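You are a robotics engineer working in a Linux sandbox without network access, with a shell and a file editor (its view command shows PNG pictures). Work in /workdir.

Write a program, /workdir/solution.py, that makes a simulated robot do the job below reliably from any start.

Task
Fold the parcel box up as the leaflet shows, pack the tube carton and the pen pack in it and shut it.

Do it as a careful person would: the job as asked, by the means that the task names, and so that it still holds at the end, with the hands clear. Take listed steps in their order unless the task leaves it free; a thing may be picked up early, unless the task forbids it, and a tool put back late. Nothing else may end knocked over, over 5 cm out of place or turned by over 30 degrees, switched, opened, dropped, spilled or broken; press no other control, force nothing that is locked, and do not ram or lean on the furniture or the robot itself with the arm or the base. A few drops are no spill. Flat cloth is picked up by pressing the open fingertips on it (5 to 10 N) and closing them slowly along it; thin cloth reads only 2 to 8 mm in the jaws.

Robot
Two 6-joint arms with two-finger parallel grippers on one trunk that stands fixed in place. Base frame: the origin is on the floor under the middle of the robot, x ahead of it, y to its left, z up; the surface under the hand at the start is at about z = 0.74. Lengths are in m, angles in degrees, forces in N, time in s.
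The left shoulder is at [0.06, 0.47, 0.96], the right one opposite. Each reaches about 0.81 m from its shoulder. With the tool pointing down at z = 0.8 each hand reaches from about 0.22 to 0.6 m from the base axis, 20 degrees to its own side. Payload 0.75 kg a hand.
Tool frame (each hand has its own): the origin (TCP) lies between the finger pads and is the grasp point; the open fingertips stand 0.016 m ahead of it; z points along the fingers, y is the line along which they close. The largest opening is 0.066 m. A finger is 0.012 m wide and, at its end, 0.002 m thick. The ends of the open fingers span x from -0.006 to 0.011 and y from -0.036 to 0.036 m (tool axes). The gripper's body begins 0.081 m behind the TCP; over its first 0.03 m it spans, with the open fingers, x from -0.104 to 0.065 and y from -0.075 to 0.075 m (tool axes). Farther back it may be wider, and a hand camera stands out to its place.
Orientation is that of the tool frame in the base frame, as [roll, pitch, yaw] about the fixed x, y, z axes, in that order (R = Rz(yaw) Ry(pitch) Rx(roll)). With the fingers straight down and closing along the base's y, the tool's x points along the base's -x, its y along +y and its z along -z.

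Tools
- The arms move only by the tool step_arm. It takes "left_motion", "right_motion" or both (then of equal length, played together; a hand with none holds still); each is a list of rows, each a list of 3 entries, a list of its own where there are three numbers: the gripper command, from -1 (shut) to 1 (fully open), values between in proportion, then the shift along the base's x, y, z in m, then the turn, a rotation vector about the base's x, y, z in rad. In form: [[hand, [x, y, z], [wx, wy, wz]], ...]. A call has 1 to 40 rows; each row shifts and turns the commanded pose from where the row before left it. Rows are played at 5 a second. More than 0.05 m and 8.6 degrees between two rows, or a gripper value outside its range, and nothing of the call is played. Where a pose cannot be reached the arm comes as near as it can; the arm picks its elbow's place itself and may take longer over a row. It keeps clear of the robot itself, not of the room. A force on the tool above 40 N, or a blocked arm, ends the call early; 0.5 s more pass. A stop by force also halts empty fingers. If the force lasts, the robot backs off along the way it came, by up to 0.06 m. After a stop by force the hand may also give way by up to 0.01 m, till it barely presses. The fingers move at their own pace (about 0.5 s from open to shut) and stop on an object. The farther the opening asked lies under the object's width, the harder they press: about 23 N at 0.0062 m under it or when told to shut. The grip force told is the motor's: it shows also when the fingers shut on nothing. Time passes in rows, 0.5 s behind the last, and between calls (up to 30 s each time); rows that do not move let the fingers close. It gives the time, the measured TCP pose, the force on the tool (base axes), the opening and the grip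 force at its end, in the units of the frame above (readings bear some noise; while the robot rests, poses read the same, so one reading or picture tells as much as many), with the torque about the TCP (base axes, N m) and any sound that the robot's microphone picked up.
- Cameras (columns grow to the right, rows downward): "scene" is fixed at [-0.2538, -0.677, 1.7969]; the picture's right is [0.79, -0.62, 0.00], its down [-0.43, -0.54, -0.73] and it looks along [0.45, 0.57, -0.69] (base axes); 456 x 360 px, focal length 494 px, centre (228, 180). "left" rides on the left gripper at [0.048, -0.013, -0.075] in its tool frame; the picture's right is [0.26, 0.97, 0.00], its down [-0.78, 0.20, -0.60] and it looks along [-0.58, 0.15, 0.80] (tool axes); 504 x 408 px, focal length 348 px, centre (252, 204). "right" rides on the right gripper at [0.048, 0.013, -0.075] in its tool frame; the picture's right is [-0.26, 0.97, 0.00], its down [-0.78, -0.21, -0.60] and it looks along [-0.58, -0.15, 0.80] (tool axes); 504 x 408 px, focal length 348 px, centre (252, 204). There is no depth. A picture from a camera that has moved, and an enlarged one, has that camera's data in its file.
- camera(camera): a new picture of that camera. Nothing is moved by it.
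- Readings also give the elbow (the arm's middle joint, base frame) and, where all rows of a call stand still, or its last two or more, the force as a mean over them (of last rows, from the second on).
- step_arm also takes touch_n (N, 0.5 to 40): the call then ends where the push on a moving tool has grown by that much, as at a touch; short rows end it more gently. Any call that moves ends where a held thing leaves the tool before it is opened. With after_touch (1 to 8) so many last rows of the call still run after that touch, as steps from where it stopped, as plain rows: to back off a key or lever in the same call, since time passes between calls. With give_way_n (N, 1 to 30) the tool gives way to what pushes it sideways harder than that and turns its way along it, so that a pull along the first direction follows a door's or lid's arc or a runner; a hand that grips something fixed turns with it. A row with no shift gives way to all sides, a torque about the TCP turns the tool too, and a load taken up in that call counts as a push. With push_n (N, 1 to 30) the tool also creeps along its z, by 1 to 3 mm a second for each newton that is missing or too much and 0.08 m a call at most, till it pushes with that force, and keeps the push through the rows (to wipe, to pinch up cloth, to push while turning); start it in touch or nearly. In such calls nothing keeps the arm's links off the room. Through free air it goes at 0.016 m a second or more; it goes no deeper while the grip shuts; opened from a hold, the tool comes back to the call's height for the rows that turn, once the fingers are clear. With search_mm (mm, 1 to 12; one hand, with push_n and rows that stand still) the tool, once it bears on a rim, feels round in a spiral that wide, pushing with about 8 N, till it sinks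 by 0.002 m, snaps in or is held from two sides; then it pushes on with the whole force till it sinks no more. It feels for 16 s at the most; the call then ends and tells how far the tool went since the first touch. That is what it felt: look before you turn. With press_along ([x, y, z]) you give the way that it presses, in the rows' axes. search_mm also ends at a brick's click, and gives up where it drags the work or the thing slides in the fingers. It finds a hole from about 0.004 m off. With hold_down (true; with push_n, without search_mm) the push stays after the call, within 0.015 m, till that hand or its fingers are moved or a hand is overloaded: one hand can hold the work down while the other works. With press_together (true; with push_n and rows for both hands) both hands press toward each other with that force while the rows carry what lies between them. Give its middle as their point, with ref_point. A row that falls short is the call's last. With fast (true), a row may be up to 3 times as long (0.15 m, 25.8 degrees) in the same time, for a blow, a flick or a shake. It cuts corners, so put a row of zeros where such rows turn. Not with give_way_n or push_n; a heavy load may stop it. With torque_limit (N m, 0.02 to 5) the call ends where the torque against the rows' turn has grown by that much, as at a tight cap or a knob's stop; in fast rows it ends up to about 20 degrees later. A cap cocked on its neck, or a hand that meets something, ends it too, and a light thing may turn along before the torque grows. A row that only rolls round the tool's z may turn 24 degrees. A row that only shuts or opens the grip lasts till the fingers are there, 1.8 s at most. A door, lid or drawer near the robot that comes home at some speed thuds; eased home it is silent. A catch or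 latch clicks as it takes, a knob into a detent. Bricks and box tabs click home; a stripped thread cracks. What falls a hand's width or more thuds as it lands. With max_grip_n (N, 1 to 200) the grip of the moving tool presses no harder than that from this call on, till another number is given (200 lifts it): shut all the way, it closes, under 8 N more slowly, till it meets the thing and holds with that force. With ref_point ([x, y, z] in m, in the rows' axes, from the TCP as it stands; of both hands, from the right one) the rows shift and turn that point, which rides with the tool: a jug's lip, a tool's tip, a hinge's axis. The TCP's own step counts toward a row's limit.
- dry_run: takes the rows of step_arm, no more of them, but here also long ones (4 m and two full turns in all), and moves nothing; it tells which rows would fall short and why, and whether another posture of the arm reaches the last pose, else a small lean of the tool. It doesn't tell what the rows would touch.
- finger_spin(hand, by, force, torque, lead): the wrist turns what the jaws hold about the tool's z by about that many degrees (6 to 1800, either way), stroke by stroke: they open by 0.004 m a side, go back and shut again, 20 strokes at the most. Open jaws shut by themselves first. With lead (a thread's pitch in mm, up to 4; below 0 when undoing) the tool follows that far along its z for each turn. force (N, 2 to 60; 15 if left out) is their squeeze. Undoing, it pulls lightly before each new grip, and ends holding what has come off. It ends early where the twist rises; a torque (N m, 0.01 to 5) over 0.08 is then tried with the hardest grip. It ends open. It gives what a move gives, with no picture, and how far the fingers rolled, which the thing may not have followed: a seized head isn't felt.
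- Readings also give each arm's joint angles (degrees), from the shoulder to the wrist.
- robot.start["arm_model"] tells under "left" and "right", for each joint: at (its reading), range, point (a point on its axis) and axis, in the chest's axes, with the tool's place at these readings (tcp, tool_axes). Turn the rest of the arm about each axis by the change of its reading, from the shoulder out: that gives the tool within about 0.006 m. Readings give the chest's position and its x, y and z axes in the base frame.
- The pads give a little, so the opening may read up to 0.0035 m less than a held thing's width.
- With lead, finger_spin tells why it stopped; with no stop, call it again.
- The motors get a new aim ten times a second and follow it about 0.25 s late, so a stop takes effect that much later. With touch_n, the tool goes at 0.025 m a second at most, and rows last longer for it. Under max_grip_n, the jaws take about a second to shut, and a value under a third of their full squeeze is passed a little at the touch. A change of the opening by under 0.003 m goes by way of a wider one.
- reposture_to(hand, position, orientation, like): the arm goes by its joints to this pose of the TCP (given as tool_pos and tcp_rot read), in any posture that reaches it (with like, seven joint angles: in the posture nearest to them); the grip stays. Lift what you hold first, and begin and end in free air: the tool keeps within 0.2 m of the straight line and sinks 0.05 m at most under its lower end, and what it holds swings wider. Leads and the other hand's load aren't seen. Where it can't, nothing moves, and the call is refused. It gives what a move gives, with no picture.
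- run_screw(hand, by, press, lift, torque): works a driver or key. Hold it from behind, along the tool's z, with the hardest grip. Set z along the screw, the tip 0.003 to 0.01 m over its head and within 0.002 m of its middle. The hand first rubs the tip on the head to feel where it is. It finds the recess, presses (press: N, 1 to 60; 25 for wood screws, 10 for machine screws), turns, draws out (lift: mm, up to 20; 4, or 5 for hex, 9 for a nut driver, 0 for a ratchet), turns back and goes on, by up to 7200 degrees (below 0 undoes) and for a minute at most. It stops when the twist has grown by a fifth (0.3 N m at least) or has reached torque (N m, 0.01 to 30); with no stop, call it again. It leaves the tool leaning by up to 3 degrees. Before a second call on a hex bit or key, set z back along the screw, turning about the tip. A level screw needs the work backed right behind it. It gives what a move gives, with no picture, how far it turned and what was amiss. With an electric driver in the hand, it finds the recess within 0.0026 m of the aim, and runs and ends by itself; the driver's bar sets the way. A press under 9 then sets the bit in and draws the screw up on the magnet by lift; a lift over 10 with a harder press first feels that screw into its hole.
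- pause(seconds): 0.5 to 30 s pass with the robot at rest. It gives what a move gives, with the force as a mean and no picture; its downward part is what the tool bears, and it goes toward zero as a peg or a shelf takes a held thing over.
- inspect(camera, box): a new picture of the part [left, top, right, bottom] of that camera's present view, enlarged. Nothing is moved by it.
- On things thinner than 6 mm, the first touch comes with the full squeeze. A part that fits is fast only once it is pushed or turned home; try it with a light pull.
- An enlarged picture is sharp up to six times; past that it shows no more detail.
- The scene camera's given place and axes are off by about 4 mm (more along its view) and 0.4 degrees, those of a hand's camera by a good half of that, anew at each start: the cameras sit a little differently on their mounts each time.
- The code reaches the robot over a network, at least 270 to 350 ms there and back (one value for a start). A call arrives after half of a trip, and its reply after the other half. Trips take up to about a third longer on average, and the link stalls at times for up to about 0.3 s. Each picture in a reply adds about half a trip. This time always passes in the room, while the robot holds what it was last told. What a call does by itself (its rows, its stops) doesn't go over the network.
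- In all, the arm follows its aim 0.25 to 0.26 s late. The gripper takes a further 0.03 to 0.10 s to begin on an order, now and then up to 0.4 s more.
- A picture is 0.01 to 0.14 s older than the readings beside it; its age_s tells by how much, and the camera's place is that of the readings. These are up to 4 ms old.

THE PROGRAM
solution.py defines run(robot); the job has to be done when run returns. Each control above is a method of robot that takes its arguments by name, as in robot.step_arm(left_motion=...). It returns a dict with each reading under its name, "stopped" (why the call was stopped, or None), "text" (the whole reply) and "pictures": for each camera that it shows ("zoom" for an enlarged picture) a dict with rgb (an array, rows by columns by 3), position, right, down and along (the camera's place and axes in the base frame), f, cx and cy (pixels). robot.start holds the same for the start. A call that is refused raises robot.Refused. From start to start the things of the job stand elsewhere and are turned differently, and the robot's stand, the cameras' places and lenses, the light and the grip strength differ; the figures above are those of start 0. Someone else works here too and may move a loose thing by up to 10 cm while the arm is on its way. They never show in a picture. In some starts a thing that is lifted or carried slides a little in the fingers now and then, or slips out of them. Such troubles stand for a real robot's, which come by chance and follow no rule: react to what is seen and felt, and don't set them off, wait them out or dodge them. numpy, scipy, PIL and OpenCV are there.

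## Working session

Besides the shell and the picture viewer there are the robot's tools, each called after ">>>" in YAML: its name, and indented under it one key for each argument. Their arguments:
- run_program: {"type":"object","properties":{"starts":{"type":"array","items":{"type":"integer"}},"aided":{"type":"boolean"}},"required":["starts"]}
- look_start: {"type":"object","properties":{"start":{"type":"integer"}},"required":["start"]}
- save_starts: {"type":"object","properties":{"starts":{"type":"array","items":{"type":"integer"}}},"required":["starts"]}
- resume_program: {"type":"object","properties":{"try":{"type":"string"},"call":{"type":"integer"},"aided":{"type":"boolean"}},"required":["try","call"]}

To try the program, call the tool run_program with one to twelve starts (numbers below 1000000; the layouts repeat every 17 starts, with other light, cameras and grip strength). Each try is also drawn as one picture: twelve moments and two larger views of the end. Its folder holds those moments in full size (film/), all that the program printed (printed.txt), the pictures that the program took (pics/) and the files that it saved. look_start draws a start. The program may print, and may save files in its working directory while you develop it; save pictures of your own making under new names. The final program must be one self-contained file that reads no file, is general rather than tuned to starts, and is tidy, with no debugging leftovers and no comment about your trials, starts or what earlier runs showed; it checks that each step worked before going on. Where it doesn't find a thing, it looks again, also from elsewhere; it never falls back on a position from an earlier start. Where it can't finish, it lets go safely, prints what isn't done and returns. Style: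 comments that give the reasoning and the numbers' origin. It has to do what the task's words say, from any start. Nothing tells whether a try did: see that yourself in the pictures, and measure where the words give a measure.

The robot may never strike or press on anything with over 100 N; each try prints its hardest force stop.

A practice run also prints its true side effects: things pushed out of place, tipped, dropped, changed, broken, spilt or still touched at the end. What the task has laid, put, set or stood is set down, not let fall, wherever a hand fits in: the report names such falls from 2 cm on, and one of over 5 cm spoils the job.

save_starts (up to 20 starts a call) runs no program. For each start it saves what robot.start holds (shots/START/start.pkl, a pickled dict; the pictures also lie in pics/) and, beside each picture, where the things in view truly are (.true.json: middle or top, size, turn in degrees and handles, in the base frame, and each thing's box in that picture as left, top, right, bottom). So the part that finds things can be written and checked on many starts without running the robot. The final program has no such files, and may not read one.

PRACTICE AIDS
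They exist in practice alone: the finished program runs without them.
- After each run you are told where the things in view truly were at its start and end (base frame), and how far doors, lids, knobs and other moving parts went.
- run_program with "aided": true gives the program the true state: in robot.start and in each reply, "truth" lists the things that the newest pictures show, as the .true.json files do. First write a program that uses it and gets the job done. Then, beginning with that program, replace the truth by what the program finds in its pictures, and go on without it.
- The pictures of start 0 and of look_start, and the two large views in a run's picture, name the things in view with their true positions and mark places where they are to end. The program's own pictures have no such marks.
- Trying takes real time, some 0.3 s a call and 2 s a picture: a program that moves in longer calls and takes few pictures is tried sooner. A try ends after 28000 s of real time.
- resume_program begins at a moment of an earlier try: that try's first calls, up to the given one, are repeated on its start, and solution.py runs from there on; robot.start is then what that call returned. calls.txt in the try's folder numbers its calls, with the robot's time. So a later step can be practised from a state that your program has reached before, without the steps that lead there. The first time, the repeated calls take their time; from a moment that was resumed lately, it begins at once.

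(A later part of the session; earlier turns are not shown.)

```bash
cd /workdir; ls; wc -l src/*.py; cat src/core.py
```

```text
__pycache__
cal63.pkl
cal8.pkl
dev
m.png
m_scene.png
mk.sh
mk2.sh
pics
runs
shots
solution.py
src
src_v64
start0
   109 src/box.py
   217 src/calib.py
   370 src/core.py
    41 src/dev.py
   516 src/fold.py
   466 src/fold_v61.py
   284 src/job.py
   304 src/sight.py
    31 src/x1.py
  2338 total
import contextlib
import itertools
import math
import re

import cv2
import numpy as np
from scipy.optimize import least_squares
from scipy.spatial.transform import Rotation

TABLE = 0.74
UP = np.array([0.0, 0.0, 1.0])


class Trouble(Exception):
    """A step did not work; the message says which."""


def turn(vector):
    return Rotation.from_rotvec(vector).as_matrix()


def turn_vector(matrix):
    return Rotation.from_matrix(matrix).as_rotvec()


def unit(vector):
    return np.asarray(vector, float) / np.linalg.norm(vector)


def sin(degrees):
    return math.sin(math.radians(degrees))


def cos(degrees):
    return math.cos(math.radians(degrees))


def tool_axes(along, side):
    """The tool's orientation: fingers along `along`, camera toward `side`."""
    z = unit(along)
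    x = unit(side - z * np.dot(side, z))
    return np.stack([x, np.cross(z, x), z], 1)


# ---------------------------------------------------------------------------
# The arms
# ---------------------------------------------------------------------------

# Link lengths as in robot.start["arm_model"]. The upper arm has a 60 mm dog-leg.
UPPER_ARM, DOG_LEG, FOREARM, WRIST_TO_TCP = 0.30594, math.atan2(0.06, 0.3), 0.300, 0.1997
SHOULDER = {"left": np.array([0.06, 0.47, 0.96]), "right": np.array([0.06, -0.47, 0.96])}
JOINT_RANGE = np.radians([[-173, 173], [-102, 68], [4, 176], [-173, 173], [-103, 124], [-173, 173]])
WRIST_TO_TOOL = np.array([[0, 0, 1.0], [0, 1, 0], [-1, 0, 0]])
TIP = 0.016         # the fingertips stand this far ahead of the TCP
WIDEST = 0.066
STRETCH = 0.585     # shoulder to wrist with the elbow still bent by 30 degrees
# Measured on the arms: how far each joint trails its aim through friction, and
# its stiffness in N m/rad.
DEAD_BAND = np.radians([0.15, 0.7, 0.45, 0.2, 0.35, 0.3])
STIFFNESS = np.array([73.0, 200, 220, 60, 120, 20])


def rot_x(a):
    c, s = math.cos(a), math.sin(a)
    return np.array([[1, 0, 0], [0, c, -s], [0, s, c]])


def rot_y(a):
    c, s = math.cos(a), math.sin(a)
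    return np.array([[c, 0, s], [0, 1, 0], [-s, 0, c]])


def rot_z(a):
    c, s = math.cos(a), math.sin(a)
    return np.array([[c, -s, 0], [s, c, 0], [0, 0, 1]])


def forward(name, q, jacobian=False):
    """TCP position and orientation (and the Jacobian) for six joint angles."""
    waist = rot_z(q[0])
    elbow = SHOULDER[name] + waist @ rot_y(q[1] + DOG_LEG) @ [0, 0, UPPER_ARM]
    fore = waist @ rot_y(q[1] + q[2] - math.pi / 2)
    wrist = elbow + fore[:, 0] * FOREARM
    rolled = fore @ rot_x(q[3])
    R = rolled @ rot_y(q[4]) @ rot_x(q[5]) @ WRIST_TO_TOOL
    p = wrist + R[:, 2] * WRIST_TO_TCP
    if not jacobian:
        return p, R
    axes = np.array([UP, waist[:, 1], waist[:, 1], fore[:, 0], rolled[:, 1], R[:, 2]])
    pivots = np.array([SHOULDER[name], SHOULDER[name], elbow, wrist, wrist, wrist])
    return np.vstack([np.cross(axes, p - pivots).T, axes.T])


def inverse(name, p, R):
    """Joint angles for a TCP pose, elbow up and wrist bent down; None if out of range."""
    d = p - R[:, 2] * WRIST_TO_TCP - SHOULDER[name]
    out, reach = math.hypot(d[0], d[1]), np.linalg.norm(d)
    if not 0.15 < reach < UPPER_ARM + FOREARM - 0.002:
        return None
    upper = math.atan2(out, d[2]) - math.acos(
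        (UPPER_ARM ** 2 + reach ** 2 - FOREARM ** 2) / (2 * UPPER_ARM * reach))
    waist = math.atan2(d[1], d[0])
    pitch = math.atan2(UPPER_ARM * math.cos(upper) - d[2], out - UPPER_ARM * math.sin(upper))
    M = (rot_z(waist) @ rot_y(pitch)).T @ R @ WRIST_TO_TOOL.T
    q = np.array([waist, upper - DOG_LEG, pitch + math.pi / 2 - upper + DOG_LEG,
                  math.atan2(M[1, 0], -M[2, 0]), math.acos(np.clip(M[0, 0], -1, 1)),
                  math.atan2(M[0, 1], M[0, 2])])
    return q if ((JOINT_RANGE[:, 0] < q) & (q < JOINT_RANGE[:, 1])).all() else None


class Way:
    """A waypoint; what is left out stays as it was.

    `point` is where the middle between the fingertips goes or, with `finger`
    (a direction), the inner edge of the fingertip on that side. `push` is the
    force that the hand is to exert there.
    """

    def __init__(self, point=None, R=None, opening=None, push=None, finger=None, rows=None):
        self.point, self.R, self.opening = point, R, opening
        self.push, self.finger, self.rows = push, finger, rows


def tip_offset(R, opening, finger):
    """From the TCP to the fingertip that a Way names, in the base frame."""
    side = 0 if finger is None else np.sign(R[:, 1] @ finger)
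    return R @ [0, side * max(opening, 0) / 2, TIP]


class Arm:
    """One arm: turns wanted true poses and forces into rows for step_arm.

    Three things stand between command and fingertip. The joints read a little
    wrong (`offsets`, found with the hand camera). They sag (`sag`, learned
    whenever the hand rests in free air). And they trail and give like springs
    with friction, which is added to the command beforehand; that is also how
    the hand is made to push with a given force.
    """

    def __init__(self, name, reading):
        self.name = name
        self.offsets, self.mount = np.zeros(6), np.zeros(6)
        self.sag = np.zeros(6)
        self.drag = np.zeros(6)     # the way each joint last moved, -1 to 1
        self.read(reading)
        self.opening = self.width
        self.restart()
        if "pictures" in reading and name in reading["pictures"]:
            picture = reading["pictures"][name]
            self.grey = np.ones(3)
            self.camera_p = (picture["position"] - self.read_p) @ self.read_R
            self.camera_R = self.read_R.T @ camera_axes(picture)

    def read(self, reading):
        name = self.name
        self.read_p = np.array(reading[name + "_tool_pos"])
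        self.read_R = Rotation.from_euler("xyz", reading[name + "_tcp_rot"], degrees=True).as_matrix()
        q = np.radians(reading[name + "_joint angles"])[[0, 1, 3, 4, 5, 6]]
        self.q = q * [-1, 1, 1, -1, 1, -1] if name == "left" else q     # the left arm reads mirrored
        self.force = np.array(reading[name + "_ft_force"])
        self.width = reading[name + "_grip_width"]
        shift, twist = self.misreading(self.q)
        self.p, self.R = self.read_p + shift, twist @ self.read_R

    def correct(self, offsets, mount):
        """Take on a new calibration; the hand is then to stay where it truly is."""
        self.offsets, self.mount = offsets, mount
        shift, twist = self.misreading(self.q)
        p, R = self.read_p + shift, twist @ self.read_R
        self.aim_p, self.aim_R = self.aim_p + p - self.p, R @ self.R.T @ self.aim_R
        self.p, self.R = p, R

    def misreading(self, q):
        p, R = forward(self.name, q)
        true_p, true_R = forward(self.name, q + self.offsets)
        return true_p - p, true_R @ R.T

    def restart(self):
        """Take the present pose as aim and command, as the robot does after a stop."""
        self.sent_p, self.sent_R = self.read_p.copy(), self.read_R.copy()
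        self.aim_p, self.aim_R, self.push = self.p.copy(), self.R.copy(), np.zeros(3)
        self.want_p, self.want_R, self.want_q = self.read_p.copy(), self.read_R.copy(), self.q.copy()
        self.command = (self.opening, self.sent_p, self.sent_R)
        self.sag = np.zeros(6)

    def tip(self, finger=None):
        return self.p + tip_offset(self.R, self.width, finger)

    def aimed_tip(self, finger=None):
        return self.aim_p + tip_offset(self.aim_R, self.opening, finger)

    def row(self, p, R, opening, push):
        q = inverse(self.name, p, R)
        if q is None:
            raise Trouble(f"the {self.name} hand cannot reach {np.round(p, 3)}")
        self.aim_p, self.aim_R, self.opening, self.push = p, R, opening, push
        shift, twist = self.misreading(q)
        self.want_p, self.want_R = p - shift - self.sag[:3], turn(-self.sag[3:]) @ twist.T @ R
        want_q = inverse(self.name, self.want_p, self.want_R)
        if want_q is not None:
            self.drag = np.clip(self.drag + (want_q - self.want_q) / math.radians(0.1), -1, 1)
            self.want_q = want_q
        J = forward(self.name, q, jacobian=True)
        lead = J @ (DEAD_BAND * self.drag + J[:3].T @ push / STIFFNESS)
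        # The gripper makes steps under 3 mm by way of a wider opening, so they are saved up.
        grip = opening if abs(opening - self.command[0]) > 0.0032 or opening == 0 else self.command[0]
        self.command = (grip, self.want_p + lead[:3], turn(lead[3:]) @ self.want_R)
        return self.command

    def send(self, command):
        """The row of step_arm that takes the robot's commanded pose on to `command`."""
        grip, p, R = command
        shift, twist = p - self.sent_p, turn_vector(R @ self.sent_R.T)
        part = 1 / max(1, np.linalg.norm(shift) / 0.049, np.linalg.norm(twist) / math.radians(8.5))
        self.sent_p, self.sent_R = self.sent_p + part * shift, turn(part * twist) @ self.sent_R
        return [float(np.clip(2 * grip / WIDEST - 1, -1, 1)), (part * shift).tolist(), (part * twist).tolist()]

    def rows(self, ways, step):
        """Commands through the waypoints, `step` metres, 6 degrees and 4 N a row at most."""
        rows = []
        for way in ways:
            R0, opening0, push0 = self.aim_R, self.opening, self.push
            point0 = self.aimed_tip(way.finger)
            point = point0 if way.point is None else np.asarray(way.point, float)
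            twist = np.zeros(3) if way.R is None else turn_vector(way.R @ R0.T)
            opening = opening0 if way.opening is None else way.opening
            push = push0 if way.push is None else np.asarray(way.push, float)
            count = way.rows or math.ceil(max(1, np.linalg.norm(point - point0) / step,
                                              np.linalg.norm(twist) / math.radians(6),
                                              np.linalg.norm(push - push0) / 4))
            for part in np.arange(1, count + 1) / count:
                R, now = turn(twist * part) @ R0, opening0 + (opening - opening0) * part
                p = point0 + (point - point0) * part - tip_offset(R, now, way.finger)
                rows.append(self.row(p, R, now, push0 + (push - push0) * part))
        return rows

    def reachable(self, point, R):
        """`point` for the fingertips, drawn level toward the shoulder if the arm would be at full stretch."""
        wrist = point - R[:, 2] * (TIP + WRIST_TO_TCP) - SHOULDER[self.name]
        excess = max(1 - math.sqrt(STRETCH ** 2 - wrist[2] ** 2) / np.linalg.norm(wrist[:2]), 0)
        return point - excess * np.r_[wrist[:2], 0]

    def reaches(self, point, R):
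        return np.allclose(self.reachable(point, R), point)

    def swing(self, way):
        """Waypoints to `way` along a straight line in joint space, which keeps the wrist in range."""
        opening = self.opening if way.opening is None else way.opening
        goal = way.point - tip_offset(way.R, opening, way.finger)
        q0, q1 = inverse(self.name, self.aim_p, self.aim_R), inverse(self.name, goal, way.R)
        if q0 is None or q1 is None:
            raise Trouble(f"the {self.name} hand cannot reach {np.round(goal, 3)}")
        count = math.ceil(max(1, np.abs(q1 - q0).max() / 0.1))
        ways = []
        for part in np.arange(1, count + 1) / count:
            p, R = forward(self.name, q0 + (q1 - q0) * part)
            p[2] = max(p[2], min(self.aim_p[2], goal[2]))
            ways.append(Way(p + R[:, 2] * TIP, R, opening))
        return ways

    def learn_sag(self):
        # Only most of the error is taken up: joints that reverse overshoot a little.
        sag = np.r_[self.read_p - self.want_p, turn_vector(self.read_R @ self.want_R.T)]
        self.sag += 0.75 * (sag - self.sag)


class Rig:
    """Both arms."""

    def __init__(self, robot):
        self.robot = robot
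        self.arms = {name: Arm(name, robot.start) for name in SHOULDER}
        self.reply, self.clicks = robot.start, 0

    def note(self, reply):
        self.reply = reply
        self.clicks += reply["text"].partition("heard:")[2].count("click")
        for arm in self.arms.values():
            arm.read(reply)

    def move(self, plans, step=0.03):
        """Play {arm: waypoints} together. Raises Trouble if the robot stops the call."""
        saved = {arm: dict(vars(arm)) for arm in plans}
        try:
            rows = {arm: arm.rows([ways] if isinstance(ways, Way) else ways, step)
                    for arm, ways in plans.items()}
        except Trouble:
            for arm in plans:
                vars(arm).update(saved[arm])
            raise
        count, done = max(map(len, rows.values())), 0
        while done < count:
            part = range(done, min(done + 40, count))
            self.note(self.robot.step_arm(**{
                arm.name + "_motion": [arm.send(own[min(i, len(own) - 1)]) for i in part]
                for arm, own in rows.items()}))
            done = part.stop
            short = [line for line in self.reply["text"].splitlines() if "out of reach" in line]
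            why = self.reply["stopped"] or (short[0] if short else "")
            if "held thing left" in why:
                # Card that slides out from between two pushing fingers counts as
                # lost. Both hands then rest where they are: go on from there.
                row = re.search(r"row (\d+)", why)
                done = part.start + int(row[1]) if row else done
                count = max(count, done + 2)
                for arm in self.arms.values():
                    arm.sent_p, arm.sent_R = arm.read_p, arm.read_R
                    rows.setdefault(arm, [arm.command])
            elif why:
                for arm in self.arms.values():
                    arm.restart()
                raise Trouble(why)

    def settle(self, *arms, within=0.0012):
        """In free air: learn the sag and close in on the aim."""
        for _ in range(3):
            for arm in arms:
                if np.linalg.norm(arm.force) > 12:
                    raise Trouble(f"the {arm.name} hand met something on its way")
                arm.learn_sag()
            off = [arm for arm in arms
                   if np.linalg.norm(arm.tip() - arm.aimed_tip()) > within
                   or np.linalg.norm(turn_vector(arm.R @ arm.aim_R.T)) > 0.025]
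            if not off:
                return
            self.move({arm: Way(rows=2) for arm in off})
            arms = off

    def insist(self, directions, most, within=0.001):
        """Push each of {arm: direction} harder, up to `most` newtons, till it is at its aim that way."""
        for _ in range(6):
            plans = {}
            for arm, direction in directions.items():
                short = (arm.aimed_tip() - arm.tip()) @ direction
                give = np.sum((direction @ forward(arm.name, arm.q, jacobian=True)[:3]) ** 2 / STIFFNESS)
                now = arm.push @ direction
                more = np.clip(now + 0.9 * short / give, 0, most) - now
                if abs(short) > within and abs(more) > 0.1:
                    plans[arm] = Way(push=arm.push + more * direction, rows=2)
            if not plans:
                return
            self.move(plans)

    def travel(self, plans, height, within=0.0012):
        """Take {arm: waypoint} up to `height` above the table, across and down to the waypoint."""
        moves = {}
        for arm, way in plans.items():
            saved = dict(vars(arm))
            start = arm.aimed_tip()
            ways = [Way(push=np.zeros(3))] if arm.push.any() else []
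            if start[2] < TABLE + height:
                ways.append(Way(arm.reachable(np.r_[start[:2], TABLE + height], arm.aim_R)))
            try:
                arm.rows(ways, 0.03)
                above = arm.reachable(np.r_[way.point[:2], max(way.point[2], TABLE + height)], way.R)
                ways += arm.swing(Way(above, way.R, way.opening, finger=way.finger))
            finally:
                vars(arm).update(saved)
            moves[arm] = ways + [Way(way.point, finger=way.finger)]
        self.move(moves)
        self.settle(*plans, within=within)

    def pause(self, seconds):
        self.note(self.robot.pause(seconds=seconds))

    def picture(self, camera):
        return self.robot.camera(camera=camera)["pictures"][camera]
```

```bash
cd /workdir; cat src/job.py
```

```text
# ---------------------------------------------------------------------------
# The job
# ---------------------------------------------------------------------------

GRASP = 0.005       # height of the fingertips above a pack's underside
ASIDE = 0.385       # the blank and the low leaning hands need the table up to this |y|
# From where the box is looked at: the hands' lean and the side of their cameras,
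# then the (u, v) at which the front hand and the lid's hand look.
STATIONS = (((0, 15), (0, 1), (0, 80), (0, -160)), ((0, 25), (-1, 0), (-10, 60), (-10, -170)))


class Job(Folder):
    """The steps of the job, each checked by a look and tried again if need be."""

    def __init__(self, rig):
        super().__init__(rig)
        self.eyes, self.packs, self.views = Eyes(rig), packs(), []

    def let_go(self):
        """Stop pushing, loosen the jaws and draw both hands back the way their fingers point."""
        for arm in sorted(self.rig.arms.values(), key=lambda arm: np.linalg.norm(arm.push)):
            opening = min(arm.width + 0.012, WIDEST) if arm.width > 0.001 else 0
            with contextlib.suppress(Trouble):
                self.rig.move({arm: [Way(arm.tip(), arm.R, push=NO_PUSH), *opened(opening)]}, 0.01)
                self.rig.move({arm: Way(arm.reachable(arm.tip() - 0.06 * arm.R[:, 2], arm.aim_R))}, 0.01)

    @contextlib.contextmanager
    def attempt(self):
        """A move that goes wrong ends with the hands clear; the look after it tells what is left to do."""
        try:
            yield
        except Trouble as trouble:
            self.tell(f"TROUBLE {trouble}", *self.rig.arms.values())
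            self.let_go()

    def viewpoints(self):
        """New pictures of the box, from one pair of places after another."""
        for lean, camera, *aims in STATIONS:
            with self.attempt():
                self.rig.travel({arm: self.eyes.vantage(arm, self.box.at(*aim, 20), lean, camera, 0.35)
                                 for arm, aim in zip((self.hand(1), self.hand(-1)), aims)}, 0.2, within=1)
            yield self.eyes.views()
        yield self.eyes.survey(0.35, 0.16)

    def look(self, least=None, chains=None):
        """Find the box anew, and tell whether its panels have the `least` angles.

        One pair of pictures will do if it leaves no doubt that they have.
        """
        least, views = least or {}, []
        for count, more in enumerate(self.viewpoints()):
            views = views[-2:] + more
            fit = self.eyes.locate(views, self.box, chains or [(name,) for name in least])
            done = all(fit.box.angle[name] - (0 if count else 2 * fit.doubts[name]) >= angle for name, angle in least.items())
            self.seen(fit, least)  # dev
            if fit.share >= SURE and (done or count):
                break
        if fit.share < 0.6:
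            raise Trouble("the box is not in sight")
        self.box, self.views = fit.box, views
        return done

    def bring(self, x, y, slack=1.0):
        """Move the box till it lies square to the robot at (x, y), with y mirrored as the work is."""
        goal = np.array([x, y * self.box.flip, math.pi / 2 * self.box.flip])
        for _ in range(3):
            if (np.abs(self.box.place - goal) < slack * np.array([0.008, 0.01, 0.08])).all():
                return
            with self.attempt():
                (self.slide if self.box.angle["front"] > 80 else self.drag)(goal)
            self.look()

    def fold(self, place, move, least, chains=None):
        """Make a move with the box at `place`, till a look shows the `least` angles."""
        for slack in 1, 0.6, 0.6:
            self.bring(*place, slack)
            with self.attempt():
                move()
            if self.look(least, chains):
                return
        raise Trouble(", ".join(f"the {name} is at {self.box.angle[name]:.0f} degrees" for name in least))

    # The packs.

    def seek(self, pack):
        """Look all over the table for a pack that is not where it was."""
        for x, y in (0.3, 0.4), (0.3, 0.16), (0.42, 0.45), (0.42, 0.25):
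            if pack.find(self.eyes.survey(x, y), (0.42, 0), (0.24, 0.62)):
                self.park()
                return
        raise Trouble(f"the {pack.name} is not in sight")

    def over(self, arm, pack, height, back=0.0):
        """The jaws across a pack, with the camera on the shoulder's side, where the wrist can turn it."""
        along = np.array([math.cos(pack.yaw), math.sin(pack.yaw), 0])
        along *= np.sign(along[:2] @ (SHOULDER[arm.name][:2] - pack.centre))
        return Way(np.r_[pack.centre, TABLE + height] + back * along, tool_axes(-UP, along), WIDEST)

    def headroom(self, arm):
        """How high a hand has to carry a pack to the box: the lid's hand passes over the lid."""
        panels = ["front"] if arm is self.hand(1) else PANELS
        return Body.of(self.box, panels).edges[..., 2].max() - TABLE + 0.028

    def in_box(self, pack):
        return self.box.angle["front"] > 80 and (np.abs(self.box.local(np.r_[pack.centre, TABLE])[:2]) < 85).all()

    def glance(self, arm, pack):
        """Look at a pack under the hand. Tells whether it is in sight, and whether it lies as expected."""
        centre, yaw = pack.centre, pack.yaw
        found = pack.find(self.eyes.views(arm), centre, (0.04, 0.04), self.in_box(pack))
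        self.spotted(pack, centre)  # dev
        return found, found and np.linalg.norm(pack.centre - centre) < 0.012 and abs(math.sin(pack.yaw - yaw)) < sin(12)

    def spot(self, pack):
        """Look at a pack from close by, till it lies where it is expected. Gives the arm that is over it."""
        for _ in range(4):
            arm = self.hand(1 if self.box.local(np.r_[pack.centre, TABLE])[1] > -15 else -1)
            self.rig.travel({arm: self.over(arm, pack, 0.085, 0.03)}, max(self.headroom(arm), 0.085), within=0.004)
            found, in_place = self.glance(arm, pack)
            if in_place:
                return arm
            if not found:
                self.seek(pack)
        raise Trouble(f"the {pack.name} does not lie still")

    def lower(self, arm, z):
        """Lower the fingertips to the height z, or till they or their load rest on something. Gives what is left."""
        start = arm.aimed_tip()
        for height in np.linspace(start[2], z, math.ceil(abs(start[2] - z) / 0.009) + 1)[1:]:
            self.rig.move({arm: Way(np.r_[start[:2], height], rows=2)})
            if arm.tip()[2] - height > 0.004:
                break
        return arm.tip()[2] - z

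    def pick(self, pack):
        """Grip a pack across its width. Gives the arm."""
        for _ in range(2):
            arm = self.spot(pack)
            way = self.over(arm, pack, 0.032)
            if self.in_box(pack):
                way.opening = pack.size[1] + 0.009      # there is little room beside it
            self.rig.travel({arm: way}, 0.032)
            if all(self.glance(arm, pack)):     # it may have been moved while the hand came down
                break
        if self.lower(arm, TABLE + GRASP) < 0.008:
            self.rig.move({arm: [*SHUT, Way(rows=1)]})
            self.tell(f"picked {pack.name}", arm)
            if abs(arm.width - pack.size[1]) < 0.005:
                return arm
        raise Trouble(f"the {pack.name} is not in the jaws")

    def carry(self, arm, pack, point, R, height):
        """Set the held pack down at `point`; if something is in the way, back where it was."""
        rig, home = self.rig, Way(arm.aimed_tip() + 0.015 * UP, arm.aim_R)
        try:
            rig.travel({arm: Way(np.r_[point[:2], TABLE + min(height, 0.062)], R)}, height, within=0.002)
            # A pack that has slipped out leaves the jaws shut. One may come to lie on the other, but not on a wall.
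            blocked = arm.width > pack.size[1] - 0.006 and self.lower(arm, point[2] + GRASP) > 0.024
        except Trouble:
            blocked = True
        self.tell(f"carried {pack.name} {blocked}", arm)
        if blocked:
            rig.travel({arm: home}, height, within=0.003)
            self.lower(arm, TABLE + GRASP)
        rig.move({arm: [Way(arm.tip()), *opened(min(pack.size[1] + 0.006, WIDEST)), Way(rows=1), Way(arm.tip() + 0.06 * UP)]}, 0.012)
        pack.centre, pack.yaw = arm.tip()[:2], math.atan2(arm.R[1, 0], arm.R[0, 0])

    def set_aside(self, pack):
        """Lay a pack out of the way of the folding and clear of the blank, unless it is."""
        for _ in range(5):
            if np.abs(pack.corners()[:, 1]).min() > ASIDE - 0.005:
                return
            side = np.sign(pack.centre[1] - self.box.at(0, -70, 0)[1])
            y = max((side * Body.of(self.box).edges[..., 1]).max() + 0.01, ASIDE + 0.005) + pack.size[1] / 2
            with self.attempt():
                self.carry(self.pick(pack), pack, np.array([0.39, side * y, TABLE]), DOWN, 0.02)
            self.spot(pack)
        raise Trouble(f"the {pack.name} lies in the way")

    def pack(self, pack, place):
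        """Lay a pack across the box: at the back if the lid's hand brings it, else at the front."""
        half = 500 * pack.size[1]
        for _ in range(4):
            self.bring(*place)
            with self.attempt():
                self.park()
                arm = self.pick(pack)
                v = 46.5 - half if arm is self.hand(1) else half - 61
                self.carry(arm, pack, self.box.at(0, v, CARD), self.box.hand(0, 0), self.headroom(arm))
            self.look()
            if pack.find(self.views, self.box.place[:2], (0.09, 0.09), in_box=True):
                # The wings and the flap come down along the walls and need 10 mm there.
                u, v, _ = self.box.local(pack.corners()).T
                self.tell(f"in box {pack.score:.2f} {u} {v}")
                if np.abs(u).max() < 79 and -74 < v.min() and v.max() < 64:
                    return
        raise Trouble(f"the {pack.name} does not lie in the box")

    # The steps, in their order.

    def prepare(self):
        self.box, views = self.eyes.start_up()
        for pack in self.packs:
            if not pack.find(views, (0.42, 0), (0.24, 0.62)):
                self.seek(pack)
        self.park()
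        for pack in self.packs:
            self.set_aside(pack)
        self.look()

    def place(self, x, y, on_table):
        """A place for the box, moved out if need be so that its middle is `on_table` from the table's edge."""
        return max(x, self.eyes.edge + on_table), y

    def raise_side(self, s):
        # Work on the near side needs room from the robot's platform; work on the far side has to be in reach.
        place = self.place(0.405, 0.06, 0.13) if s < 0 else self.place(0.36, 0.06, 0.07)
        side, front_ear, back_ear = (f"{SIDE_NAME[s]} {part}" for part in ("side", "front ear", "back ear"))
        self.fold(place, lambda: self.fold_side(s), {side: 77}, [(side, front_ear), (front_ear,), (back_ear,)])

    def turn_ears(self, end):
        ears = [f"{side} {'front' if end > 0 else 'back'} ear" for side in ("near", "far")]
        self.fold(self.place(0.36, 0.028, 0.07), lambda: self.fold_ears(end, [ear for ear in ears if self.box.angle[ear] < 58]),
                  dict.fromkeys(ears, 58))

    def roll_front(self):
        place, clicks = self.place(0.36, 0.028, 0.07), self.rig.clicks
        self.fold(place, self.curl_front, {"top": 38})
        # A wall that is not locked springs back to about 50 degrees.
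        self.fold(place, self.lock_front, {"front": 83}, [("front", "top", "inner")])
        # Each tab clicks as it goes home. The last few tenths of a millimetre need more force.
        for force in 14, 22, 28:
            with self.attempt():
                self.seat_tabs(force)
            if self.rig.clicks >= clicks + 2:
                break

    def fold_lid(self):
        # Moved toward the front hand, the box leaves the lid's hand room to lean.
        near, far = self.place(0.405, 0.16, 0.1), self.place(0.36, 0.16, 0.07)
        self.fold(near, self.bend_back, {"back": 4})
        self.fold(near, lambda: self.fold_wing(-1), {"near wing": 84})
        self.fold(far, lambda: self.fold_wing(1), {"far wing": 84})
        self.fold(far, self.fold_flap, {"flap": 57})
        self.fold(self.middle(), self.raise_back, {"back": 28}, [("back", "lid")])

    def middle(self):
        """Where both hands reach into the box."""
        return self.place(0.39, 0.04, 0.11)

    def pack_both(self):
        for pack in sorted(self.packs, key=lambda pack: pack.centre[1] * self.box.flip):
            self.pack(pack, self.middle())

    def close(self):
        # A lid that is not held by its flap springs back to about 50 degrees.
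        self.fold(self.middle(), self.shut, {"back": 80, "lid": 84}, [("back", "lid"), ("flap",)])

    def steps(self):
        return [("finding the things", self.prepare),
                ("raising the near side", lambda: self.raise_side(-1)),
                ("raising the far side", lambda: self.raise_side(1)),
                ("turning in the front ears", lambda: self.turn_ears(1)),
                ("turning in the back ears", lambda: self.turn_ears(-1)),
                ("locking the front wall", self.roll_front),
                ("folding the back wall, the wings and the flap", self.fold_lid),
                ("packing", self.pack_both),
                ("shutting the lid", self.close)]


def run(robot):
    job = Job(Rig(robot))
    steps = job.steps()
    try:
        while steps:
            steps[0][1]()
            del steps[0]
    except (Trouble, robot.Refused) as trouble:
        print(f"Stopped: {trouble}. Not done: {'; '.join(name for name, _ in steps)}.")
        job.let_go()
    with job.attempt():
        job.park()
```

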